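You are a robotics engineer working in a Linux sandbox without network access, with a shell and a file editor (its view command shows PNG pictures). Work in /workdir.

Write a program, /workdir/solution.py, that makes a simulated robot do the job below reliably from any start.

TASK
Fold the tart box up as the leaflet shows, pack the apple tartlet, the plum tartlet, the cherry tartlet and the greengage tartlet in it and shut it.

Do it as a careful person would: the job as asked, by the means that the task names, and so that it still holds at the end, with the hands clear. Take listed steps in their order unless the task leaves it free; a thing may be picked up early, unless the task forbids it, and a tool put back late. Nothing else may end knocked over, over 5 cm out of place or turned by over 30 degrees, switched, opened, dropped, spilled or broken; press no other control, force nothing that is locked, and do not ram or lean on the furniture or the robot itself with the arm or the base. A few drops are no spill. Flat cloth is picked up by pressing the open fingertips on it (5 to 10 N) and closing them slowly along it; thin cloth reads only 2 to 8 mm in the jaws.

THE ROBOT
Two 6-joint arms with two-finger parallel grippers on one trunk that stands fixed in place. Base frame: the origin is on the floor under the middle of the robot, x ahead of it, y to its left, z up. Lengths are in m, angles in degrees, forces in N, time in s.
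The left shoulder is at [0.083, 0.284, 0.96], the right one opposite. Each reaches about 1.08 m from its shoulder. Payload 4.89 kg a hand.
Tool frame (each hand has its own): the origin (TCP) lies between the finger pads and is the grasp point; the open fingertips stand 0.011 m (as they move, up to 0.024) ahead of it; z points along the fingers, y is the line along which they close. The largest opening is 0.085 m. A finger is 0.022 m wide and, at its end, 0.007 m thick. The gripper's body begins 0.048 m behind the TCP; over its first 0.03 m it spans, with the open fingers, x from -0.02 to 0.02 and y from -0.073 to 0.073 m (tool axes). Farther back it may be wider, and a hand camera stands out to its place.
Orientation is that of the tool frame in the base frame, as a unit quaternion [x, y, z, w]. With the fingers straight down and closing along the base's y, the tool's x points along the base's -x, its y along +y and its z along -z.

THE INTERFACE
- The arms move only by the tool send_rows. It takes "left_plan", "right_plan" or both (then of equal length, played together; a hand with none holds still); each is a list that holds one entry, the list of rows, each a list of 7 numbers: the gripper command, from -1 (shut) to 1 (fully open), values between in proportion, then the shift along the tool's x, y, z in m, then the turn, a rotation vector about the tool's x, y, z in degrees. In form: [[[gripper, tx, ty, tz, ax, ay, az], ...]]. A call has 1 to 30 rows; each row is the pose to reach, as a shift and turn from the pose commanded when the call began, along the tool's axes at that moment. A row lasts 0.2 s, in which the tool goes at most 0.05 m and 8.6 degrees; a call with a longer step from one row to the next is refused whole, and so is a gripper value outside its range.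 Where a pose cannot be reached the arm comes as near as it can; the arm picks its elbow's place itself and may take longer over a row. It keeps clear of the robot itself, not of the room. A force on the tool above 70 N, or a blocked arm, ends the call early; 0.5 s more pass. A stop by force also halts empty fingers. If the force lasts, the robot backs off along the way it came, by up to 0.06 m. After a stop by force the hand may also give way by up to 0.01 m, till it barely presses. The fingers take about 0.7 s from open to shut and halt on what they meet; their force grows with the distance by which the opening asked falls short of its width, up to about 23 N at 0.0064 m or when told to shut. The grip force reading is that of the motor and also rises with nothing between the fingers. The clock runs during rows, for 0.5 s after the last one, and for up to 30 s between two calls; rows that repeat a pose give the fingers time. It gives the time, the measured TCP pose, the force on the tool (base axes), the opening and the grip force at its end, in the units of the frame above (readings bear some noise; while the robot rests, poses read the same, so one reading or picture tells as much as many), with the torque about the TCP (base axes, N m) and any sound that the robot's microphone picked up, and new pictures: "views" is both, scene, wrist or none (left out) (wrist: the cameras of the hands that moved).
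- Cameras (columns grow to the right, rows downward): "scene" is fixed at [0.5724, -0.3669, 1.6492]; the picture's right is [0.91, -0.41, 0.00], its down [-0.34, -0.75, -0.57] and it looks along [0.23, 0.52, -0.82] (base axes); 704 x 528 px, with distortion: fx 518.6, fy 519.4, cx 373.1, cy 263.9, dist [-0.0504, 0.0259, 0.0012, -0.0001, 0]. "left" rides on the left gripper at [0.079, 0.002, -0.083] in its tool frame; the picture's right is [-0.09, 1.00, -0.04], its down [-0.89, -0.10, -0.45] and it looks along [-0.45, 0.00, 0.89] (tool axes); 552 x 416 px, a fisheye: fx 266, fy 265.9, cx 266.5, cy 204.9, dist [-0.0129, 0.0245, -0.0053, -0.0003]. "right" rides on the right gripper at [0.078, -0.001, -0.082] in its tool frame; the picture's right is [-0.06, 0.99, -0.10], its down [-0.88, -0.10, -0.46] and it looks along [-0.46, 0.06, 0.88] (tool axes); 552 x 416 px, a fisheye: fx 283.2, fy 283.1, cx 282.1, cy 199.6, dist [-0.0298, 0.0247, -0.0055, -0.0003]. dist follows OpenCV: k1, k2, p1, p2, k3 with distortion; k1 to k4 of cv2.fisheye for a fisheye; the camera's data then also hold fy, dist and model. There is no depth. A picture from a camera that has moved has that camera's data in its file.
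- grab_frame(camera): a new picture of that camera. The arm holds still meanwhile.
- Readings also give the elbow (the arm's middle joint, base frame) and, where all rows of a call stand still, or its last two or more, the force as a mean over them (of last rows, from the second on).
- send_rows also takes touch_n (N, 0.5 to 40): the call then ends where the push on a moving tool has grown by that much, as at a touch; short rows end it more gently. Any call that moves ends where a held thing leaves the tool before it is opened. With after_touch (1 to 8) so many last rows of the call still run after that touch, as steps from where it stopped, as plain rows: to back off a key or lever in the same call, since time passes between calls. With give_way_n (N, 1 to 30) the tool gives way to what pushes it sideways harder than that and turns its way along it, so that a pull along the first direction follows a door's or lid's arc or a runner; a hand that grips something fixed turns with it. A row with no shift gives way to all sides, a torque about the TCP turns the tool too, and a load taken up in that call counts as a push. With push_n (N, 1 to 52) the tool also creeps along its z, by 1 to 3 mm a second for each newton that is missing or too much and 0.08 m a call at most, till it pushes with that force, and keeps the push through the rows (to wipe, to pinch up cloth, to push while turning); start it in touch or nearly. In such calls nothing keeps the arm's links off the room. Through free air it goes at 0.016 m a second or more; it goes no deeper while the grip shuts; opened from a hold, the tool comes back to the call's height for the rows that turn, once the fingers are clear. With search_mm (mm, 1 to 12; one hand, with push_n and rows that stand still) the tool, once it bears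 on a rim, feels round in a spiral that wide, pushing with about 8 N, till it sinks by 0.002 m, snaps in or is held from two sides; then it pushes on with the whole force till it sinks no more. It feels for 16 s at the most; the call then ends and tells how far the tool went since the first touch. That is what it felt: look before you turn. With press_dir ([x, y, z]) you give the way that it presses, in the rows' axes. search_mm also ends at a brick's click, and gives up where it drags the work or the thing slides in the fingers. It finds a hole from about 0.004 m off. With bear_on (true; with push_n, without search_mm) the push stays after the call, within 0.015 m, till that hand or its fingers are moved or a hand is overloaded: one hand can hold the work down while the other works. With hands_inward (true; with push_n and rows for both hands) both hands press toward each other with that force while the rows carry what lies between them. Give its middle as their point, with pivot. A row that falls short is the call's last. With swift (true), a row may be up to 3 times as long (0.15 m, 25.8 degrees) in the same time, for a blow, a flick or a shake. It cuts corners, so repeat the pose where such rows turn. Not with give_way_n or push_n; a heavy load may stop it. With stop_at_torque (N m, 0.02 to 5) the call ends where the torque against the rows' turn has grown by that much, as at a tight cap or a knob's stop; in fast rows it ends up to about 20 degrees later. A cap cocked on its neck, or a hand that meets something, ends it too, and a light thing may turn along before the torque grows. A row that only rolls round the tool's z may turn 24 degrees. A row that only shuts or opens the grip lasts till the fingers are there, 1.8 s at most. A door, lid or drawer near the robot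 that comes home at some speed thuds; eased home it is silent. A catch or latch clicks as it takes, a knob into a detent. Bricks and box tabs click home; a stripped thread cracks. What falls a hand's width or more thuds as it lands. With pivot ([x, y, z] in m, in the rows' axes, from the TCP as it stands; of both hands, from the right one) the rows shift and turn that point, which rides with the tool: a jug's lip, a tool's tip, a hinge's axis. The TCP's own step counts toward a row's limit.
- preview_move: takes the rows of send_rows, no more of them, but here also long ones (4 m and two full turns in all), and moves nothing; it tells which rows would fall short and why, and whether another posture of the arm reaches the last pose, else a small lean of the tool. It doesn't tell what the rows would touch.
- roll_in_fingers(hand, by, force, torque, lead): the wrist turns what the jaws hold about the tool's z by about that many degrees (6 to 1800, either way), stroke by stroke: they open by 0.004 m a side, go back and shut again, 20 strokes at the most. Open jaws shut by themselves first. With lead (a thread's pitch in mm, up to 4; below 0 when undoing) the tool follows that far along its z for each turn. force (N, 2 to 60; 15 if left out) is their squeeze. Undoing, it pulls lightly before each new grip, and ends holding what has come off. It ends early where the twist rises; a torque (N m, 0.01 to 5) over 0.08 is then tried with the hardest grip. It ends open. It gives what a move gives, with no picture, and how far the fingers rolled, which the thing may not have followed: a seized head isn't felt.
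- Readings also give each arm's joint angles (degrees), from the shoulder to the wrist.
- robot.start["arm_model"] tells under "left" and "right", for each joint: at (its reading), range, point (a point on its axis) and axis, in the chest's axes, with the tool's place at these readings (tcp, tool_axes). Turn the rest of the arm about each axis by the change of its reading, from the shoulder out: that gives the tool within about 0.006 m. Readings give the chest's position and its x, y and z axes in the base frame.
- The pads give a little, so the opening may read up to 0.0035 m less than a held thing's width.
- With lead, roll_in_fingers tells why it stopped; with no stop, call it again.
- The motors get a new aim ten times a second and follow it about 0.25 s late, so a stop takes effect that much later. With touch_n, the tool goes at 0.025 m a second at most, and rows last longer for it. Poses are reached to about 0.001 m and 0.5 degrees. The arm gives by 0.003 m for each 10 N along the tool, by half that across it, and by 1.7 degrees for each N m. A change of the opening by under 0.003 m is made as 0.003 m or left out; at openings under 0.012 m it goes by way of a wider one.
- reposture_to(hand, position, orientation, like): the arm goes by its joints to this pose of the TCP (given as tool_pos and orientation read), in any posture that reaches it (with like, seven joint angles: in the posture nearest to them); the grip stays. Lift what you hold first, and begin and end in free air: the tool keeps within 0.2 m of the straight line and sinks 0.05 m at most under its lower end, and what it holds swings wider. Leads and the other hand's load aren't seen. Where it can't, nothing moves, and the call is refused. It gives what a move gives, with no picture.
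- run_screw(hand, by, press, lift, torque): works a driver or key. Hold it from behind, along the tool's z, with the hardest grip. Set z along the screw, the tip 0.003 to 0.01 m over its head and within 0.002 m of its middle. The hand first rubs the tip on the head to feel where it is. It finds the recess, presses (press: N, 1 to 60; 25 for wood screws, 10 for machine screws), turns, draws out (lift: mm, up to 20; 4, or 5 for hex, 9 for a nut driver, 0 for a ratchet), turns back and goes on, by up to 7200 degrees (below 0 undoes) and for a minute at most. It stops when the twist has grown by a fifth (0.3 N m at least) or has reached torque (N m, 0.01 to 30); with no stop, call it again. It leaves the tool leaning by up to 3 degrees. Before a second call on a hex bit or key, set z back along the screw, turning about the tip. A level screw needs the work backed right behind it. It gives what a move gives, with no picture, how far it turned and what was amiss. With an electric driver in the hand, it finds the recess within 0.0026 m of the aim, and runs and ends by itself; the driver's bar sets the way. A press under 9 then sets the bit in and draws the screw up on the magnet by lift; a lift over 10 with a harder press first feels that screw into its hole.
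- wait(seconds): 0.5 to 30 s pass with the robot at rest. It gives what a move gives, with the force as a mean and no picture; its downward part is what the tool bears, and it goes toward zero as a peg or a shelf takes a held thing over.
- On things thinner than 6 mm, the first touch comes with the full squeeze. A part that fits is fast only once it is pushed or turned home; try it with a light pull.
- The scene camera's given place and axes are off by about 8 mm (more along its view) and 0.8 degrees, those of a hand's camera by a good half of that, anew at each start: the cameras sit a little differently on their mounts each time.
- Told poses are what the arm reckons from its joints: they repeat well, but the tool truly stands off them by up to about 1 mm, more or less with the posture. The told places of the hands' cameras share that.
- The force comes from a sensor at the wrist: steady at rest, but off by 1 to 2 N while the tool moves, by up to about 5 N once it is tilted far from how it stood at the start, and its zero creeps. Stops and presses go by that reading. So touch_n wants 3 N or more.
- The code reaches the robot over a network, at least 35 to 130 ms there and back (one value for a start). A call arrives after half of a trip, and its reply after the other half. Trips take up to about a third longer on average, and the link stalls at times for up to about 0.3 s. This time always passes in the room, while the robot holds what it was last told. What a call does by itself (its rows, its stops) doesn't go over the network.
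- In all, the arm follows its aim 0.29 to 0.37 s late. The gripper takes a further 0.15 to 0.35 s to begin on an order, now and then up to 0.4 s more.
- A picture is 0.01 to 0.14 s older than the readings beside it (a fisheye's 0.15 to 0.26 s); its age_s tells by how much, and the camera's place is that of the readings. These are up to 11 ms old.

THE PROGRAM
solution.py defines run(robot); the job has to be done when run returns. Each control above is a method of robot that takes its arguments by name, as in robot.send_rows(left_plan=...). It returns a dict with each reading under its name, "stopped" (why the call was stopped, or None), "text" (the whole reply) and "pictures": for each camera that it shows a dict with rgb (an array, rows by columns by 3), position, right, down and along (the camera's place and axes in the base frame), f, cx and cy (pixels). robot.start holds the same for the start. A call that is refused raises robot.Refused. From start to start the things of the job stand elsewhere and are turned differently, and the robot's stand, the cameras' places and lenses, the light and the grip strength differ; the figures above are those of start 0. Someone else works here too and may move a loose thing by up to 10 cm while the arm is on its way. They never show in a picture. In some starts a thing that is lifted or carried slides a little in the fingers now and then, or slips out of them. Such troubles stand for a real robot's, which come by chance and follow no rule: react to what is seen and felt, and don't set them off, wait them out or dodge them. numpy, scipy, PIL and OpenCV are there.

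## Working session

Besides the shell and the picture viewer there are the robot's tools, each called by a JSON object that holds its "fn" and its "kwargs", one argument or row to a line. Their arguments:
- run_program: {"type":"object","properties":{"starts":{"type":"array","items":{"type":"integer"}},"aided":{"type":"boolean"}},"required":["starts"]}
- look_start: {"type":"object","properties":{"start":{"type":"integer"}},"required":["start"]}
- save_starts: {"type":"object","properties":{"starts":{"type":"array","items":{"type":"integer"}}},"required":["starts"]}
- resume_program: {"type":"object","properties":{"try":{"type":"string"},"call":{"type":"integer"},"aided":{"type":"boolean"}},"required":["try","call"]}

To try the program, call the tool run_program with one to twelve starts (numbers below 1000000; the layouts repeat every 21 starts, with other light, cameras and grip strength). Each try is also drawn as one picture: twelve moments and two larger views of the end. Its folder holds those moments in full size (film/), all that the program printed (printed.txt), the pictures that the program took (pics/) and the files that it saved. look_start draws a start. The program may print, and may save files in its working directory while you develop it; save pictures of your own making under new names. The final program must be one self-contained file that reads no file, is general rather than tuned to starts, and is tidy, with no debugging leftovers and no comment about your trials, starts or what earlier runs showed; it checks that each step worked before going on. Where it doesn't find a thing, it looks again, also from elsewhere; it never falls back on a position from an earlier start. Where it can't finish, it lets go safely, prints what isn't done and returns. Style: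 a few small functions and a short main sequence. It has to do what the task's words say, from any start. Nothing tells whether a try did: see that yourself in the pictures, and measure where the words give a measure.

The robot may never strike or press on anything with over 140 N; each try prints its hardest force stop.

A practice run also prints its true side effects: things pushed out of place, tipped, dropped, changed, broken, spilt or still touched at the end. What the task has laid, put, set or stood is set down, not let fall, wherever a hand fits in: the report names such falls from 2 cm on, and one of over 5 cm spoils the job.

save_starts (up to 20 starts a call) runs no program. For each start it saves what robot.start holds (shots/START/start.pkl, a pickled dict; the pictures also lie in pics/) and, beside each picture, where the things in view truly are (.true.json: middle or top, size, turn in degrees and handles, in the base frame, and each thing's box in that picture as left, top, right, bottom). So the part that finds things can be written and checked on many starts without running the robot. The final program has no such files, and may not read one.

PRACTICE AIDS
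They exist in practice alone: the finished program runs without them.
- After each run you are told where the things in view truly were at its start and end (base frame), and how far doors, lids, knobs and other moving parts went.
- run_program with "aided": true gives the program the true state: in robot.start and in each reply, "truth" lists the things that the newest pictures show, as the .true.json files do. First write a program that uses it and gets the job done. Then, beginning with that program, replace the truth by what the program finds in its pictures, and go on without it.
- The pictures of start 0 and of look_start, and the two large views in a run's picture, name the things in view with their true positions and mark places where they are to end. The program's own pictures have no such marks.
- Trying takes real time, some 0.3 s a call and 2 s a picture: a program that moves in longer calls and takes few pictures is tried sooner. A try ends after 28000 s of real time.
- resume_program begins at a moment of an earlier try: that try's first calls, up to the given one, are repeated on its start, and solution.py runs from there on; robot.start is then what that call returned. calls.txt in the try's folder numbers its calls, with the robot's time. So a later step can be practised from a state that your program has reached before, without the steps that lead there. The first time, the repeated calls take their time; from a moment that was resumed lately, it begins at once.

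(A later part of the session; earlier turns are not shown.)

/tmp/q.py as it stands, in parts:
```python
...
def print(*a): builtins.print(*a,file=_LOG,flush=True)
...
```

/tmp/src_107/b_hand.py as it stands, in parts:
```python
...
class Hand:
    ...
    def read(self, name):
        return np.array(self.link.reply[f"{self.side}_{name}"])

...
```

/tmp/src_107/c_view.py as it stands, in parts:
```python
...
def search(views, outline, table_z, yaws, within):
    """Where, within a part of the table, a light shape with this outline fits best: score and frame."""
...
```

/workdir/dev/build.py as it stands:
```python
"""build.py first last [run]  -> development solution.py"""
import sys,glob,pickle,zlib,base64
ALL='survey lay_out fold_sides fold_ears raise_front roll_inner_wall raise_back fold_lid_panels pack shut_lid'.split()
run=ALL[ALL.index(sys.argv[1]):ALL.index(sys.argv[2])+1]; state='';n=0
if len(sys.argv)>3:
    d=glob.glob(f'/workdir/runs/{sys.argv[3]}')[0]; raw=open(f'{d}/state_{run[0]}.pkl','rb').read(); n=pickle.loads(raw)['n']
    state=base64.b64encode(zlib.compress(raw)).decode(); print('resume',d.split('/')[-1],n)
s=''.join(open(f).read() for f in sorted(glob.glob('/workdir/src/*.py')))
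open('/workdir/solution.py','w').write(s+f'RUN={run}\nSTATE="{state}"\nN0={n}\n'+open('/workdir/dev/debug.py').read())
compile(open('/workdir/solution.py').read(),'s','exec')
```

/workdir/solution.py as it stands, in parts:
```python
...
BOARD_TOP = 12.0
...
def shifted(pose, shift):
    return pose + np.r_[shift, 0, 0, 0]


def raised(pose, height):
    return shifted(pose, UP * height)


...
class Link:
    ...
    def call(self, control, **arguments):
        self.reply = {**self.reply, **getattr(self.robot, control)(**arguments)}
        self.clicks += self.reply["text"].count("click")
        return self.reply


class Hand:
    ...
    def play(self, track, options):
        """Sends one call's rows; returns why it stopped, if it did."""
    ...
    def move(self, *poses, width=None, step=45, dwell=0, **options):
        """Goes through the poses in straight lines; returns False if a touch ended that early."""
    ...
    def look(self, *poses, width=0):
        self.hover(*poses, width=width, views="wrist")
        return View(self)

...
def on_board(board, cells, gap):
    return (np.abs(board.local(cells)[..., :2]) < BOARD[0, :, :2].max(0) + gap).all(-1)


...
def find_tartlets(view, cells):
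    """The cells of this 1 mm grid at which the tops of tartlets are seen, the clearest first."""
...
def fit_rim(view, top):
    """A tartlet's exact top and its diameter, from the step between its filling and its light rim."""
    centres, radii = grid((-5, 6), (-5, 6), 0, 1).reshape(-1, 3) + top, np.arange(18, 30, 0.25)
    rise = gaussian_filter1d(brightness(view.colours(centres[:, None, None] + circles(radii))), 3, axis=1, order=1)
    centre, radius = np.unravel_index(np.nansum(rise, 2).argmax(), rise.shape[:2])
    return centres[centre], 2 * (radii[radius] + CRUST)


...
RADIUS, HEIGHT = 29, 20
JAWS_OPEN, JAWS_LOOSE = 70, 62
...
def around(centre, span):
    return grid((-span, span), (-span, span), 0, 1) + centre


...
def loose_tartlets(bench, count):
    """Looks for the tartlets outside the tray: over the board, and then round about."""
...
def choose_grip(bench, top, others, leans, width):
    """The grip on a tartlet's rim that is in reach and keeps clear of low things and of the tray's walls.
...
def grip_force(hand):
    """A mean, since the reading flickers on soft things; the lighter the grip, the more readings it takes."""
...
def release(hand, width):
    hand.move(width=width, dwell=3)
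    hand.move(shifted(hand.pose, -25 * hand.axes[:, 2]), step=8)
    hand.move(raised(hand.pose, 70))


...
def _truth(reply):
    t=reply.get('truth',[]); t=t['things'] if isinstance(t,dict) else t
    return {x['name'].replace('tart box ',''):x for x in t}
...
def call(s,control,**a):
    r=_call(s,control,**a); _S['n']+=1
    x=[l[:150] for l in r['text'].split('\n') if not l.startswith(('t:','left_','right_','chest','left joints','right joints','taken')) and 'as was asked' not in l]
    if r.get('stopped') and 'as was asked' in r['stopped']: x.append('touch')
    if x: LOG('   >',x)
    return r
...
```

```bash
cd /workdir && awk '$1>="#440"' runs/108_start136/log.txt | sed -n '/#440/,$p' | grep -v " round " | cut -c1-170 | head -70; echo; sed -n '/#236/,$p' runs/108_start138/log.txt | grep -v " round " | cut -c1-150 | head -120
```

```text
#440 940s DROP at 3 27 [ 123.2 -126.3   50.4]
#442 945s DROPPED [('ap', [-31.0, 35.0, 13.0], 0), ('pl', [216.0, -276.0, 22.0], 0), ('ch', [-28.0, -32.0, 13.0], 0), ('gr', [131.0, -134.0, 22.0], 0)]
#443 945s carried r cmd [32.  35.1 85. ] meas [32.3 35.  84.7] F [-0.7  0.9  0. ] w 59.6 grip 0.1 (array([-63.4,  -1.4, -72.1]), 'ap', 0)
#451 958s force 60.0 0.10 8
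#451 958s set r cmd [32.  35.1 27.2] meas [32.1 35.2 27.6] F [-0.1  1.1  0.4] w 59.6 
#456 971s locate [666.8 163.6 739.4] 1.3 moved [-0.  -0.1] 0.0 share 0.95 true [-0.4  0.6  0.1] -0.2 tilt 0 BW=37 FW=90 IW=87 LBE=86 LS=90 LF=68 RBE=86 RLW=88 RS=90 WT=93
#457 975s grip [799.6  31.9 758.6 168.   11.7  -2.5] [146.2 121.6  20.  291. ]
#458 982s rim [-1.  0.  0.] 55.5
#467 994s force 51.5 0.59 7
#467 994s grip [698.  199.4 749.6  48.   -8.   -8.9] [  2.4   5.  328.3  22.7]
#475 1003s force 51.5 0.38 8
#476 1004s    > ['stopped in row 1 (right hand): the held thing left the tool; the commanded pose is now the measured one']
#478 1010s carried r cmd [32.  35.1 85. ] meas [31.6 34.8 85.1] F [0.  0.6 1.1] w 50.8 grip 0.0 (array([-62.7,  -1.2, -72.5]), 'ap', 0)
#486 1023s force 51.5 0.03 8
#486 1023s set r cmd [32.  35.1 27.2] meas [31.7 35.3 27.4] F [-0.1  1.   0.8] w 50.8 
#491 1035s locate [666.5 163.8 739.4] 1.2 moved [-0.3  0.1] -0.0 share 0.96 true [-0.3  0.5  0.1] -0.2 tilt 0 BW=37 FW=90 IW=87 LBE=86 LS=90 LF=68 RBE=86 RLW=88 RS=90 WT=
#492 1040s grip [773.6  74.8 746.6 147.   10.1  -6.5] [ 23.4  59.3  97.5 244.4]
#493 1046s rim [0. 0. 0.] 55.5
#496 1052s    > ['stopped in row 5 (right hand): the held thing left the tool; the commanded pose is now the measured one']
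#501 1058s force 51.5 0.94 5
#501 1058s grip [697.8 199.5 749.6  48.   -8.   -8.9] [  2.4   5.  328.8  22.7]
#507 1065s force 51.5 0.78 6
#509 1071s carried r cmd [32.  35.1 85. ] meas [31.8 35.  85. ] F [0.2 0.2 0.7] w 51.3 grip 0.1 (array([-62.5,  -1.4, -72.5]), 'ap', 0)
#517 1084s force 51.5 0.10 8
#517 1084s set r cmd [32.  35.1 27.2] meas [31.8 35.4 27.7] F [0.  0.4 0.6] w 51.3 
#522 1097s locate [666.4 163.6 739.4] 1.2 moved [-0.1 -0.2] -0.0 share 0.97 true [-0.2  0.6  0.1] -0.2 tilt 0 BW=37 FW=90 IW=87 LBE=86 LS=90 LF=68 RBE=86 RLW=88 RS=90 WT=
#523 1102s grip [773.9  73.1 746.6 147.   10.1  -6.5] [ 20.9  61.6 100.1 244.7]
#524 1109s rim [-1.  0.  0.] 55.5
#527 1114s    > ['stopped in row 5 (right hand): the held thing left the tool; the commanded pose is now the measured one']
#535 1124s force 51.5 0.53 8
#535 1124s grip [697.7 199.3 749.6  48.   -8.   -8.9] [  2.4   5.  329.6  22.7]
#540 1130s force 51.5 0.90 5
#542 1136s carried r cmd [32.  35.1 85. ] meas [31.9 35.2 85. ] F [-0.1  1.3  0.4] w 51.7 grip 0.2 (array([-62.5,  -1.5, -72.4]), 'ap', 0)
#550 1149s force 51.5 0.04 8
#550 1149s set r cmd [32.  35.1 27.2] meas [31.9 34.8 27.1] F [-0.3  1.2  0.6] w 51.7 
#555 1161s locate [666.4 163.6 739.4] 1.2 moved [-0. -0.] -0.1 share 0.96 true [-0.2  0.6  0.1] -0.1 tilt 0 BW=37 FW=90 IW=87 LBE=86 LLW=89 LS=90 LF=68 RBE=86 RS=90 WT=92
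#556 1166s grip [773.9  72.4 746.6 147.   10.1  -6.5] [ 20.3  62.4 101.7 244.7]
#557 1173s rim [0. 0. 0.] 55.5
#567 1186s force 51.5 0.43 8
#574 1195s force 50.0 0.72 6
#574 1195s grip [697.7 199.3 749.6  48.   -8.   -8.9] [  2.3   5.  329.7  22.7]
#581 1203s force 50.0 0.64 7
#583 1209s carried r cmd [32.  35.1 85. ] meas [32.6 35.2 85. ] F [ 0.1  0.6 -0.6] w 49.9 grip 0.2 (array([-1.3, -1.4,  2.6]), 'gr', 3)
#588 1219s force 50.0 0.92 5
#589 1221s set r cmd [32.  35.1  9.7] meas [32.7 35.2  9.4] F [ 0.4  0.6 -0.2] w 49.9 
#594 1234s locate [666.2 163.5 739.4] 1.0 moved [-0.2 -0.1] -0.2 share 0.89 true [-0.2  0.5  0.1] -0.3 tilt 0 BW=37 FW=90 IW=87 LBE=86 LS=90 LF=68 RBE=86 RLW=88 RS=90 WT=
#595 1238s grip [ 887.  -105.9  758.6  135.     8.5   -8.5] [198.  198.   20.8 247.8]
#596 1245s rim [0. 0. 0.] 55.5
#604 1256s force 51.5 0.72 6
#604 1256s grip [698.8 135.1 749.6 321.   -9.3   7.6] [ -2.    4.7 315.2 145. ]
#610 1263s force 51.5 0.67 6
#613 1274s carried r cmd [ 32.1 -28.9  85. ] meas [ 31.9 -28.7  84.8] F [0.  0.2 0.8] w 51.9 grip 0.5 (array([-1.6,  1.6,  0.8]), 'pl', 1)
#618 1284s force 51.5 0.94 5
#619 1286s    > ['stopped in row 7 (right hand): the held thing left the tool; the commanded pose is now the measured one']
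#620 1287s set r cmd [ 32.1 -28.9   9.7] meas [ 32.3 -28.6   9.8] F [-0.2  0.1  1.8] w 51.9 
#624 1294s locate [666.2 163.3 739.4] 1.0 moved [-0.  -0.3] 0.0 share 0.94 true [-0.2  0.8  0.1] -0.3 tilt 0 BW=37 FW=90 IW=87 LBE=86 LS=90 LF=68 RBE=86 RLW=88 RS=90 WT=9
#625 1294s == done pack true [-0.2  0.8  0.1] -0.3 tilt 0 BW=37 FW=90 IW=87 LBE=86 LS=90 LF=68 RBE=86 RLW=88 RS=90 WT=92

#236 583s DROP at 18 31 [ 57.  -58.7  84.9]
#238 586s DROPPED [('ap', [343.0, -254.0, 22.0], 0), ('pl', [292.0, -170.0, 22.0], 0), ('ch', [266.0, -308.0, 22.0], 0), ('gr', [52.0, -52.0, 26.0], 4
#239 586s carried r cmd [-32.   35.1  85. ] meas [-32.   35.1  85.8] F [-0.1 -0.   0.1] w 59.5 grip 0.0 (array([ 74.5, -95.2, -60.1]), 'gr', 46)
#247 600s force 59.5 0.09 8
#247 600s set r cmd [-32.   35.1  27.2] meas [-31.7  35.   27.2] F [-0.2  0.1  0.5] w 59.5 
#251 610s locate [745.7  74.5 740.3] -6.2 moved [ 0.2 -0.3] -0.0 share 0.91 true [ 0.4 -0.3 -0.8] 0.2 tilt 0 BW=34 FW=90 IW=87 LBE=86 LLW=89 LS=90 LF=
#254 626s grip [ 977.1 -257.8  759.5   75.    -3.1  -11.6] [ 48.4 198.   26.5 149.2]
#255 634s rim [0. 1. 0.] 55.5
#265 648s force 51.5 0.51 8
#265 648s grip [717.6 112.8 750.5 126.    7.1  -9.7] [198.    5.3 285.2 195.7]
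#266 650s    > ['stopped in row 4 (right hand): the held thing left the tool; the commanded pose is now the measured one']
#274 659s force 51.5 0.38 8
#277 667s carried r cmd [-32.   35.1  85. ] meas [-31.8  35.   84.1] F [-0.3 -0.1 -0.3] w 51.7 grip 0.1 (array([ 74.2, -94.7, -58.4]), 'gr', 46)
#285 680s force 51.5 0.05 8
#285 680s set r cmd [-32.   35.1  27.2] meas [-31.4  34.9  26.5] F [-0.2 -0.   0.4] w 51.7 
#289 690s locate [745.4  74.6 740.3] -6.1 moved [-0.2  0.1] 0.0 share 0.93 true [ 0.6 -0.3 -0.8] 0.2 tilt 0 BW=34 FW=90 IW=87 LBE=86 LLW=89 LS=90 LF=6
#292 707s grip [833.5 -71.3 747.5 180.   12.   -0. ] [ 81.8  27.1  55.6 327.5]
#293 713s rim [1. 0. 0.] 55.5
#299 722s force 51.5 1.23 4
#299 722s grip [717.4 112.9 750.5 126.    7.1  -9.7] [198.    5.3 285.8 195.7]
#303 727s force 51.5 1.02 4
#304 732s DROP at 21 32 [  8.5 -14.6  84.3]
#306 735s DROPPED [('ap', [343.0, -253.0, 22.0], 0), ('pl', [292.0, -169.0, 22.0], 0), ('ch', [8.0, -14.0, 13.0], 0), ('gr', [52.0, -51.0, 26.0], 46)]
#307 735s carried r cmd [-32.   35.1  85. ] meas [-31.   35.3  84. ] F [ 0.6 -0.5 -1.5] w 59.5 grip 0.1 (array([ 33.7, -53. , -71.3]), 'ch', 0)
#315 749s force 59.5 0.06 8
#315 749s set r cmd [-32.   35.1  27.2] meas [-30.6  35.2  26.2] F [ 0.7 -0.2 -0.8] w 59.5 
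#319 759s locate [745.6  74.6 740.3] -6.2 moved [ 0.2 -0. ] -0.0 share 0.91 true [ 0.4 -0.3 -0.8] 0.2 tilt 0 BW=34 FW=90 IW=87 LBE=86 LS=90 LF=68 RBE=
#319 759s grip [750.   61.2 750.5 210.   10.4   6. ] [198.   20.5  65.1 348. ]
#320 763s rim [0. 0. 0.] 55.5
#322 766s    > ['touch']
#326 774s locate [745.7  74.1 740.3] -6.1 moved [ 0.2 -0.5] 0.0 share 0.94 true [ 0.6  0.2 -0.8] 0.3 tilt 0 BW=34 FW=90 IW=87 LBE=86 LLW=89 LS=90 LF=6
#326 774s grip [752.1  60.1 750.5 297.   -5.4  10.7] [ 20.6  28.5 260.9 180.8]
#327 777s rim [ 0. -1.  0.] 55.0
#333 787s force 51.0 1.30 4
#333 787s grip [717.7 112.4 750.5 126.    7.1  -9.7] [144.7   5.3 285.8 195.7]
#340 795s force 51.0 0.61 7
#343 808s carried r cmd [-32.   35.1  85. ] meas [-31.7  34.7  85.5] F [ 1.   0.  -1.6] w 51.7 grip 0.8 (array([ 1. , -2. ,  2.2]), 'ch', 1)
#351 821s force 51.0 0.46 8
#352 823s set r cmd [-32.   35.1   9.7] meas [-31.9  34.6   9.8] F [ 0.7 -0.5 -0.1] w 51.7 
#356 833s locate [745.8  74.3 740.3] -6.2 moved [0.1 0.2] -0.0 share 0.95 true [ 0.2 -0.1 -0.8] 0.2 tilt 0 BW=34 FW=90 IW=87 LBE=86 LS=90 LF=68 RBE=87
#356 833s grip [791.6  24.2 750.5  48.   -8.   -8.9] [ 81.4 -21.9 454.5  50.9]
#358 842s rim [0. 0. 0.] 55.0
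#360 845s    > ['touch']
#365 858s locate [752.7  65.9 740.3] -6.5 moved [ 7.7 -7.6] -0.3 share 0.94 true [ 0.3 -0.3 -0.8] 0.3 tilt 0 BW=33 FW=90 IW=86 LBE=86 LLW=89 LS=90 LF=
#365 858s grip [795.1  13.8 750.5 309.   -7.6   9.3] [ 19.8 -20.5 279.4 148.3]
#366 862s rim [ 4. -2.  0.] 62.0
#368 866s    > ['touch']
#372 873s locate [752.8  65.6 740.3] -6.5 moved [ 0.1 -0.3] -0.0 share 0.94 true [ 0.4  0.1 -0.8] 0.3 tilt 0 BW=33 FW=90 IW=86 LBE=86 LS=90 LF=68 RBE=
#372 873s grip [792.8  14.7 750.5 174.   11.9  -1.3] [ 19.1 -23.1  64.7 304. ]
#373 878s rim [0. 0. 0.] 55.5
#376 884s force 51.5 6.30 1
#376 884s grip [717.7  40.3 750.5 219.    9.3   7.6] [  6.1   6.2 220.4 330.5]
#377 886s force 51.5 5.60 1
#378 890s DROP at 20 28 [ -5.  -33.7  85.5]
#380 893s DROPPED [('ap', [336.0, -243.0, 22.0], 0), ('pl', [285.0, -159.0, 22.0], 0), ('ch', [-66.0, 55.0, 13.0], 0), ('gr', [24.0, -3.0, 13.0], 0)]
#381 893s carried r cmd [-32. -29.  85.] meas [-31.8 -28.9  84.9] F [-0.8  0.5 -0.1] w 59.8 grip 0.1 (array([ 58.1,  19.6, -72.2]), 'gr', 0)
#389 906s force 59.5 0.09 8
#389 906s set r cmd [-32.  -29.   27.2] meas [-31.5 -29.1  27.6] F [-0.8  0.3  0. ] w 59.8 
#393 914s locate [733.3  73.8 740.3] 3.2 moved [-20.2   6. ] 9.7 share 0.96 true [ 0.7  0.1 -0.8] 0.3 tilt 0 BW=29 FW=89 IW=90 LBE=83 LS=89 LF=68 RBE=
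#394 916s locate [733.4  74.5 740.3] 3.2 moved [0.1 0.7] -0.0 share 0.98 true [ 0.6 -0.6 -0.8] 0.3 tilt 0 BW=29 FW=89 IW=90 LBE=83 LLW=89 LS=89 LF=68 
#394 916s grip [692.4 129.5 750.5 126.    7.1  -9.7] [122.8 -17.7 327.7 192.1]
#395 923s rim [-1.  0.  0.] 54.5
#397 926s    > ['touch']
#401 936s locate [731.3  74.6 740.3] 3.2 moved [-2.1  0.2] -0.0 share 0.96 true [ 0.7 -0.6 -0.8] 0.3 tilt 0 BW=29 FW=89 IW=90 LBE=83 LLW=89 LS=89 LF=6
#401 936s grip [692.1 129.6 750.5  54.   -7.1  -9.7] [ 38.9 -21.1 532.4  43.5]
#403 946s rim [-1.  1.  0.] 55.0
#405 948s    > ['touch']
#410 962s locate [723.9  79.6 740.3] 1.0 moved [-7.1  5.4] -2.2 share 0.96 true [ 0.2  0.6 -0.8] 0.2 tilt 0 BW=8 FW=89 IW=90 LBE=80 LS=91 LF=68 RBE=86
#410 962s grip [684.5 131.8 750.5 183.   12.    0.6] [ 15.8 -23.5 144.2 301.1]
#411 966s rim [-1.  0.  0.] 55.5
#413 970s    > ['touch']
#417 978s locate [724.1  79.7 740.3] 1.0 moved [0.3 0.1] -0.0 share 0.97 true [-0.1  0.5 -0.8] 0.2 tilt 0 BW=7 FW=89 IW=90 LBE=86 LS=92 LF=68 RBE=86 R
#417 978s grip [679.3 111.7 750.5 147.   10.1  -6.5] [ -1.   -5.1 328.5 234.5]
#418 984s rim [-1.  1.  0.] 55.5
#426 996s force 51.5 0.72 6
#426 996s grip [691.5 114.2 750.5 135.    8.5  -8.5] [ 86.5   4.8 331.  211.6]
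#433 1004s force 51.5 0.60 7
#435 1010s carried r cmd [-32.  35.  85.] meas [-32.   35.5  84.5] F [-0.1 -0.3 -1.4] w 51.7 grip 1.0 (array([ 1.5, -2.7,  4.2]), 'ch', 0)
#442 1022s force 51.5 0.60 7
#443 1025s set r cmd [-32.   35.    9.7] meas [-32.1  35.3   9.4] F [ 0.3 -0.1 -1.1] w 51.7 
#447 1034s locate [724.2  79.8 740.3] 1.0 moved [0.1 0.1] 0.0 share 0.97 true [-0.2  0.5 -0.8] 0.2 tilt 0 BW=7 FW=89 IW=90 LBE=86 LS=92 LF=68 RBE=86 R
#447 1034s grip [765.8  64.9 750.5 339.  -11.2   4.3] [ 83.9   7.3 362.9  94.7]
#448 1039s rim [1. 0. 0.] 55.0
#454 1048s force 51.0 1.00 4
#454 1048s grip [692.6  50.2 750.5 225.    8.5   8.5] [  5.7   5.1 281.2 322.1]
#458 1053s force 51.0 1.15 4
#459 1059s DROP at 25 28 [-22.4 -27.5  85.6]
#461 1061s DROPPED [('ap', [330.0, -300.0, 22.0], 0), ('pl', [290.0, -210.0, 22.0], 0), ('ch', [-31.0, 33.0, 13.0], 0), ('gr', [-24.0, -28.0, 13.0], 0
#462 1061s carried r cmd [-32. -29.  85.] meas [-31.5 -28.6  85.5] F [-0.5 -0.4  0.7] w 59.2 grip 0.0 (array([  7.9,   0.4, -72.8]), 'gr', 0)
#470 1074s force 59.0 0.05 8
#470 1074s set r cmd [-32.  -29.   27.2] meas [-32.3 -29.2  27.4] F [-0.6 -0.6  0.5] w 58.8 
#474 1082s locate [724.   79.9 740.3] 1.0 moved [-0.2  0.2] -0.0 share 0.96 true [ 0.   0.3 -0.8] 0.2 tilt 0 BW=7 FW=89 IW=90 LBE=86 LS=92 LF=68 RBE=8
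#474 1082s grip [699.7  52.3 750.5 237.    6.5  10.1] [ 11.8   4.8 266.2 299.3]
#475 1085s rim [-1.  0.  0.] 55.0
#481 1094s force 51.0 1.28 4
#481 1094s grip [692.5  50.3 750.5 225.    8.5   8.5] [  7.1   5.1 281.3 322.1]
#486 1100s force 51.0 0.82 5
#488 1107s carried r cmd [-32. -29.  85.] meas [-32.  -28.9  84.8] F [-0.  -0.1 -0.9] w 49.6 grip 0.7 (array([ 0.4, -0.5,  1.9]), 'gr', 0)
#494 1118s force 51.0 0.75 6
#495 1120s set r cmd [-32.  -29.    9.7] meas [-31.8 -29.1  10.2] F [0.3 0.1 1.3] w 49.6 
#499 1127s locate [723.8  79.6 740.3] 1.0 moved [-0.2 -0.3] -0.0 share 0.96 true [ 0.2  0.6 -0.8] 0.2 tilt 0 BW=7 FW=89 IW=90 LBE=86 LS=92 LF=68 RBE=8
#500 1132s grip [1022.3 -122.6  759.9   36.   -19.4  -14.1] [ 50.4 198.   23.   55.1]
#501 1143s rim [0. 1. 0.] 55.5
#504 1149s    > ['stopped in row 5 (right hand): the held thing left the tool; the commanded pose is now the measured one']
#512 1159s force 51.5 0.44 8
#518 1167s force 50.0 0.88 5
#518 1167s grip [ 916.  -169.8  759.9  111.     8.6  -22.4] [116.7 198.   30.4 216. ]
#523 1173s force 50.0 0.88 5
#525 1179s carried r cmd [ 187.8 -252.7   32. ] meas [ 188.  -252.8   32.4] F [ 0.4 -0.8 -0.4] w 50.0 grip 1.3 (array([ 0.9, -2.1,  2.3]), 'pl', 0)
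#530 1184s force 50.0 0.82 5
#531 1187s set r cmd [ 187.8 -252.7   19.1] meas [ 188.1 -252.7   19.6] F [ 0.3 -0.3  0.5] w 50.0 
#535 1197s locate [723.9  79.8 740.3] 1.0 moved [0.2 0.1] 0.0 share 0.98 true [ 0.1  0.4 -0.8] 0.2 tilt 0 BW=7 FW=89 IW=90 LBE=86 LS=92 LF=68 RBE=86 R
#536 1202s grip [ 917.3 -169.9  759.5  120.     6.   -10.4] [133.2 198.   27.1 227.2]
#537 1209s rim [0. 1. 0.] 55.0
#540 1216s    > ['stopped in row 5 (right hand): the held thing left the tool; the commanded pose is now the measured one']
#548 1225s force 51.0 0.30 8
#552 1231s force 49.5 1.47 3
#552 1231s grip [755.4 115.3 750.5  42.   -8.9  -8. ] [  9.4   2.6 375.   24.2]
#555 1235s force 49.5 2.00 3
#557 1241s carried r cmd [32.1 35.  85. ] meas [31.6 35.  84.4] F [-0.1 -0.5 -1.9] w 47.9 grip 2.3 (array([-0.9, -2.3,  4.3]), 'pl', 0)
```

```bash
cd /workdir && cat dev/exp/head.py dev/exp/mass.py dev/exp/ana.py; ls -d runs/09* runs/10[0-4]* | tr '\n' ' '; sed -n 8,40p runs/104_start100/log.txt | cut -c1-200
```

```text
import numpy as np
def G(robot, w, n=3, waits=2):
    r = robot.send_rows(right_plan=[[[w / 42.5 - 1, 0, 0, 0, 0, 0, 0]]*n])
    fs=[r["right_gripper_force"]]+[robot.wait(seconds=0.5)["right_gripper_force"] for _ in range(waits)]
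    return f"{w}>{r['right_opening']*1000:.1f}:{np.mean(fs):.2f}" + ("!" if r["stopped"] else "")
def S(robot, *ws):
    print(G(robot, ws[0], waits=0), *[G(robot, w, n=5, waits=3) for w in ws[1:]])

def mass(b):
    h=b.right
    b.left.move(raised(b.left.pose,150),b.left.aside)
    out=open('mass.txt','w')
    loose_tartlets(b,1)
    T={n:np.array(t['centre'])*1000+[0,0,10] for n,t in _truth(b.link.reply).items() if 'tartlet' in n}
    stops=[0]; play=h.play
    def counted(*a):
        r=play(*a); stops[0]+='left the tool' in r; return r
    h.play=counted
    for name,top in T.items():
        depth={'ap':3,'pl':3.5,'ch':4,'gr':4.5}[name[:2]]
        others=[t for t in T.values() if t is not top]; D=None
        grip=choose_grip(b,top,others,range(12,47,2),JAWS_OPEN)
        for block in range(6):
            view=h.look(raised(grip,80),raised(grip,36),width=JAWS_OPEN)
            seen=find_tartlets(view,around(top,50))
            if not seen or np.linalg.norm(seen[0]-top)>25:
                t=_truth(b.link.reply).get(name)
                if not t: break
                top=np.array(t['centre'])*1000+[0,0,10]; grip=choose_grip(b,top,others,range(12,47,2),JAWS_OPEN); continue
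            middle,d=fit_rim(view,seen[0]); D=D or d
            grip=shifted(grip,middle-top); top=middle
            h.move(raised(grip,20),step=10); h.move(grip,step=2.5,touch_n=4); row=[]
            for i in range(1 if block<2 else 8):
                if i: h.move(width=JAWS_OPEN,dwell=2)
                stops[0]=0; h.move(width=D-depth,dwell=4); row.append(f"{grip_force(h):.1f}"+'!'*stops[0])
            w=h.read('opening')*1000; stops[0]=0
            up=raised(grip,8); h.move(up,step=4,dwell=2); f1=grip_force(h)
            back=shifted(up,-6*h.axes[:,2])
            h.move(*[back,up]*25); f2=grip_force(h)
            t=_truth(b.link.call('grab_frame',camera='right')).get(name)
            print(name[:2],D,d,depth,' '.join(row),f'| w {w:.1f} lift {f1:.1f} {f2:.1f}'+'!'*stops[0],t and (round(t['centre'][2]*1000+10-T[name][2]),t['tilt']),file=out,flush=True)
            h.move(grip,step=2.5,touch_n=4)
            release(h,JAWS_OPEN)
import numpy as np,glob,sys
A=[]
for f in sorted(glob.glob(f'/workdir/runs/{sys.argv[1]}*/mass.txt')):
    a=np.loadtxt(f); s=int(f.split('start')[1].split('/')[0])
    # k lean D dent travel depth w a_open a_f a_stop c_open c_f c_stop
    print(s,len(a),'events',int(a[:,12].sum()),'dents',[int(a[a[:,0]==k,3].max()) for k in np.unique(a[:,0])],'lean',[int(a[a[:,0]==k,1].max()) for k in np.unique(a[:,0])],'ev',[int(a[a[:,0]==k,12].sum()) for k in np.unique(a[:,0])],'force',a[a[:,3]==0,11].mean().round(2),'over',(a[:,10]-a[:,6]).mean().round(2))
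    A.append(np.c_[a,np.full(len(a),s)])
A=np.vstack(A)
for t in np.unique(A[:,4]):
    a=A[A[:,4]==t]; o=a[:,10]-a[:,6]
    print('travel',t,len(a),'event %.2f'%a[:,12].mean(),'over<-.6 %.2f'%(o<-.6).mean(),'lowforce %.2f'%(a[:,11]<.45).mean(),'mean over %.2f'%o.mean())
for d in np.arange(2,7,.5):
    a=A[(A[:,5]>=d)&(A[:,5]<d+.5)]
    if len(a): print('depth',d,len(a),'event %.2f'%a[:,12].mean(),'force %.2f'%a[:,11].mean())
if A.shape[1]>14:
    a=A[A[:,15]>=0]
    for lo,hi in((.35,.5),(.5,.7),(.7,1),(1,9)):
        b=a[(a[:,11]>=lo)&(a[:,11]<hi)]; print('follow-up pre',lo,len(b),int(b[:,15].sum()),'force',b[:,14].mean().round(2),'over',(b[:,13]-b[:,6]+3).mean().round(2))
runs/090_start116 runs/091_start116 runs/092_start116 runs/094_start116 runs/095_start116 runs/096_start116 runs/097_start116 runs/098_start116 runs/099_start116 runs/100_start116 runs/101_start116 runs/102_start100 runs/102_start101 runs/102_start116 runs/102_start88 runs/102_start93 runs/102_start97 runs/102_start98 runs/103_start101 runs/103_start109 runs/103_start116 runs/103_start88 runs/103_start95 runs/104_start100 runs/104_start101 runs/104_start109 runs/104_start116 runs/104_start88 #9 40s == done survey true [ 1.9  1.6 -0.2] -0.1 tilt 0 
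#11 54s  round 3.4 [-110.  -445.3   30. ] [-2.4  1.   0.8] pl 0
#11 54s  round 3.4 [ -98.7 -345.8   30. ] [-1.4  2.   0.8] ch 0
#11 54s  round 2.5 [-191.5 -351.6   30. ] [-1.4  2.   0.8] gr 0
#11 54s  round 1.7 [-203.9 -434.1   30. ] [-2.4  2.   0.8] ap 0
#11 54s grip [942.4 -87.6 756.2  72.   -3.7 -11.4] [ 22.3 198.   26.5 121.1]
#12 64s  round 2.2 [-206.1 -430.2   31.3] [ 2.   1.  -0.5] ap 0
#26 91s    > ['touch']
#30 97s  round 2.2 [-206.8 -429.5   31.3] [ 2.   1.  -0.5] ap 0
#44 124s    > ['touch']
#48 129s  round 2.1 [-206.1 -427.4   31.3] [ 2.   1.  -0.5] ap 0
#94 199s  round 2.3 [-208.9 -427.3   31.3] [ 2.   1.  -0.5] ap 0
#140 269s  round 2.2 [-208.9 -427.3   31.3] [ 2.   1.  -0.5] ap 0
#186 339s  round 2.2 [-209.6 -426.6   31.3] [ 2.   1.  -0.5] ap 0
#231 407s grip [1018.   -27.8  757.1   36.   -25.9  -18.8] [ 58.3 198.   22.6  44.9]
#232 410s  round 3.1 [-111.6 -440.7   31.3] [ 2.  -1.  -0.5] pl 0
#250 443s  round 3.2 [-110.2 -440.8   31.3] [ 3.   0.  -0.5] pl 0
#253 449s    > ['stopped in row 5 (right hand): the held thing left the tool; the commanded pose is now the measured one']
#269 478s  round 3.2 [-108.  -440.1   31.3] [ 3.   0.  -0.5] pl 0
#276 489s    > ['stopped in row 5 (right hand): the held thing left the tool; the commanded pose is now the measured one']
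#316 550s  round 3.3 [-101.  -440.2   31.3] [ 3.   0.  -0.5] pl 0
#362 619s  round 3.2 [ -93.9 -440.4   31.3] [ 2.   0.  -0.5] pl 0
#385 652s    > ['stopped in row 5 (right hand): the held thing left the tool; the commanded pose is now the measured one']
#409 690s  round 3.3 [ -86.1 -439.8   31.3] [ 3.   0.  -0.5] pl 0
#454 759s grip [954.1  49.9 756.6  42.  -17.8 -16.1] [ 58.3 198.   20.1  44.9]
#455 761s  round 3.4 [-100.3 -341.2   31.3] [ 2.   0.  -0.5] ch 0
#473 794s  round 3.4 [ -99.6 -340.5   31.3] [ 3.   1.  -0.5] ch 0
#491 827s  round 3.4 [ -98.1 -339.2   31.3] [ 2.   0.  -0.5] ch 0
#537 896s  round 3.4 [ -91.  -337.9   31.3] [ 3.   1.  -0.5] ch 0
#552 918s    > ['stopped in row 5 (right hand): the held thing left the tool; the commanded pose is now the measured one']
#580 962s    > ['touch']
#584 968s  round 3.4 [ -87.5 -337.3   31.3] [ 3.   1.  -0.5] ch 0
#626 1032s    > ['touch']
```

```bash
cd /workdir && for d in runs/104*; do echo $d; awk '{split($0,a,"|"); printf "%s %s %s |%s\n",$1,$2,$4,a[2]}' $d/mass.txt | awk '{k=$1" "$2" "$3; if(k!=p) printf "\n  %s:",k; p=k; printf " %s/%s%s%s",$8,$9,$10,$11}'; echo; done
python - <<'E'
import glob,re,numpy as np
# unforced losses per batch
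for b in ['080','081','083','085','086','089','090','105','108']:
    n=l=0; L=[]
    for f in sorted(glob.glob(f'runs/{b}*/log.txt')):
        T=open(f).read().split('\n'); forced=False
        for i,t in enumerate(T):
            if 'DROP at' in t: forced=True
            if ' carried ' in t:
                if not forced:
                    n+=1; g=float(re.search(r'grip ([\d.]+)',t).group(1))
                    if g<0.25: L.append((f.split('/')[1][9:],g,T[i+1].split('s ',1)[1][:22]))
                forced=False
    print(b,n,L)
E
```

```text
runs/104_start100

  ap 53.5 3: 1.0/1.3(0,0) 0.8/0.4(0,0) 0.6/0.5(2,0) 0.5/0.6(1,1) 0.4/0.3(0,0) 0.5/0.4(0,0)
  pl 53.0 3.5: 1.1/0.9(8,0) 0.3/0.6(8,0) 0.3/0.3(8,3) 0.2/0.5(8,0) 0.5/0.3(8,0) 0.3/0.5(8,1)
  ch 53.0 4: 1.1/1.3(8,0) 0.4/0.4(8,0) 0.3/0.5(9,0) 0.3/0.2(6,12) 0.5/0.5(5,6) 1.1/1.3(2,4)
  gr 52.5 4.5: 1.4/1.0(8,0) 1.0/1.0(9,0) 0.4/0.6(9,0) 0.3/0.2(7,0) 1.1/0.4(0,0) 0.2/0.3(0,0)
runs/104_start101

  ap 51.5 3: 0.4/0.3(9,0) 0.2/0.7(9,0) 0.3/0.1(10,0) 0.5/0.1(8,0) 0.2/0.3(9,0) 0.4/0.2(9,0)
  pl 51.0 3.5: 0.3/0.3(8,0) 0.1/0.5(8,0) 0.1/0.3(9,0) 1.2/1.7(0,0) 0.2/0.7(4,9) 0.6/0.6(1,3)
  ch 51.0 4: 0.2/0.6(8,0) 0.5/0.3(9,0) 0.3/0.2(8,0) 0.1/0.3(7,0) 0.3/0.4(8,0) 0.3/0.4(8,0)
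  gr 51.5 4.5: 0.9/0.8(9,0) 0.2/0.5(7,0) 0.8/0.5(8,0) 0.5/0.4(9,0) 0.4/0.4(10,0) 0.2/0.2(10,0)
runs/104_start109

  ap 50.0 3: 0.6/0.4(8,0) 0.5/0.4(8,0) 0.4/0.3(8,1) 0.3/0.6(3,6) 0.5/0.7(8,0) 0.6/0.3(5,9)
  pl 49.5 3.5: 2.2/2.2(8,0) 2.4/2.1(9,0) 1.0/0.9(8,0) 0.6/0.7(8,0) 1.2/1.3(8,0) 0.4/0.9(8,0)
  ch 50.0 4: 2.3/2.5(9,0) 0.3/0.2(9,0) 0.6/0.5(8,0) 0.6/0.7(8,0) 0.2/0.6(8,1) 0.3/0.4(8,0)
  gr 50.0 4.5: 1.6/1.7(8,0) 1.7/1.7(8,0) 0.8/1.0(8,0) 0.8/0.7(8,0) 0.4/0.2(9,2) 0.6/0.5(8,1)
runs/104_start116

  ap 50.5 3: 0.2/0.3(8,0) 0.2/0.3(8,0) 0.4/0.4(8,0) 0.2/0.7(10,0) 0.4/0.5(7,1) 0.4/0.2(8,0)
  pl 50.0 3.5: 0.7/0.7(7,0) 0.9/0.9(7,0) 0.3/0.4(8,0) 0.3/0.5(5,6) 0.3/0.4(7,6) 0.4/0.4(9,1)
  ch 50.0 4: 1.0/1.4(8,0) 1.2/1.0!(8,0) 0.8/0.8(8,0) 0.5/0.6(8,0) 0.3/0.5(8,0) 1.0/0.7(8,0)
  gr 50.5 4.5: 1.1/1.0(7,0) 0.9/1.1(9,0) 0.3/0.5(9,0) 0.4/0.3(9,0) 0.1/0.3(8,0) 0.3/0.2(9,0)
runs/104_start88

  ap 50.5 3: 0.5/0.3(8,0) 0.4/0.5(8,0) 0.5/0.3(4,5) 0.2/0.0(0,1) 0.1/0.1(-4,22)
  pl 50.0 3.5: 0.3/0.4(8,0) 0.4/0.7(8,0) 0.3/0.3(8,3) 0.1/0.6(8,0) 0.2/0.3(7,4) 0.3/0.4(5,6)
  ch 50.0 4: 0.2/0.5(6,4) 0.4/0.2(4,7) 0.2/0.7(1,2) 0.5/0.2(1,3) 0.3/0.6(3,3) 0.2/0.4(3,5)
  gr 50.5 4.5: 0.7/0.7(8,0) 0.6/0.5(8,0) 0.1/0.1(0,0) 0.1/0.3(0,0) 0.1/0.2(0,0) 0.1/0.1(0,0)
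080 55 [('26', 0.0, 'squeeze 43 0.1')]
081 0 []
083 0 []
085 49 [('96', 0.0, 'squeeze 51.5 0.13')]
086 0 []
089 0 []
090 6 [('116', 0.0, 'squeeze 43.5 0.17')]
105 50 [('124', 0.0, 'force 48.0 0.26 8'), ('127', 0.0, 'force 47.0 0.73 6'), ('128', 0.0, 'force 54.5 0.06 8'), ('143', 0.0, 'force 48.0 0.73 6'), ('88', 0.2, 'force 45.5 0.72 6')]
108 67 [('130', 0.0, 'force 46.5 0.50 8'), ('134', 0.0, 'force 43.5 0.16 8'), ('136', 0.1, 'force 51.5 0.04 8'), ('136', 0.1, 'force 51.5 0.08 8'), ('136', 0.0, 'force 51.5 0.03 8'), ('136', 0.1, 'force 51.5 0.10 8'), ('136', 0.2, 'force 51.5 0.04 8'), ('136', 0.2, 'force 50.0 0.92 5'), ('138', 0.1, 'force 51.5 0.05 8'), ('144', 0.2, "   > ['touch']"), ('144', 0.1, 'force 46.5 0.40 8'), ('144', 0.1, "   > ['touch']"), ('144', 0.0, 'force 46.5 0.60 7')]
```

```bash
cd /workdir && cat > dev/exp/mass2.py <<'E'

def mass(b):
    h=b.right
    b.left.move(raised(b.left.pose,150),b.left.aside)
    out=open('mass.txt','w')
    loose_tartlets(b,1)
    T={n:np.array(t['centre'])*1000+[0,0,10] for n,t in _truth(b.link.reply).items() if 'tartlet' in n}
    stops=[0]; play=h.play
    def counted(*a):
        r=play(*a); stops[0]+='left the tool' in r; return r
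    h.play=counted
    odd=int(sum(t[0] for t in T.values()))%2
    for name,top in T.items():
        depth=({'ap':4,'pl':5.5,'ch':5,'gr':6.5} if odd else {'ap':5.5,'pl':6.5,'ch':4,'gr':5})[name[:2]]
        others=[t for t in T.values() if t is not top]; D=None
        top=top.copy(); top[2]=b.board.origin[2]+BOARD_TOP+HEIGHT
        grip=choose_grip(b,top,others,range(12,47,2),JAWS_OPEN)
        for block in range(8):
            view=h.look(raised(grip,80),raised(grip,36),width=JAWS_OPEN)
            seen=find_tartlets(view,around(top,50))
            if not seen or np.linalg.norm(seen[0]-top)>25 or not on_board(b.board,seen[0],-5): break
            middle,d=fit_rim(view,seen[0]); D=D or d
            grip=shifted(grip,middle-top); top=middle
            h.move(raised(grip,20),step=10); h.move(grip,step=2.5,touch_n=4); row=[]
            for i in range(1 if block<6 else 8):
                if i: h.move(width=JAWS_OPEN,dwell=2)
                stops[0]=0; h.move(width=D-depth,dwell=4); row.append(f"{grip_force(h):.1f}"+'!'*stops[0])
            stops[0]=0
            h.move(raised(grip,8),step=4,dwell=2); f1=grip_force(h)
            t1=_truth(b.link.call('grab_frame',camera='right')).get(name)
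            h.move(raised(grip,60),step=20,dwell=4); f2=grip_force(h)
            t2=_truth(b.link.call('grab_frame',camera='right')).get(name)
            z=lambda t: round(t['centre'][2]*1000+10-T[name][2]) if t else -99
            print(name[:2],D,d,depth,round(np.linalg.norm(grip[4:])),' '.join(row),f'| {f1:.1f} {z(t1)} {f2:.1f} {z(t2)} {stops[0]}',file=out,flush=True)
            h.move(raised(grip,20),step=10)
            if z(t2)>20: h.move(grip,step=2.5,touch_n=4)
            release(h,JAWS_OPEN)
RUN=['survey','mass']
E
python dev/build.py survey survey && cat dev/exp/mass2.py >> solution.py && python -c "compile(open('/workdir/solution.py').read(),'s','exec')"
```

```text
(no output)
```

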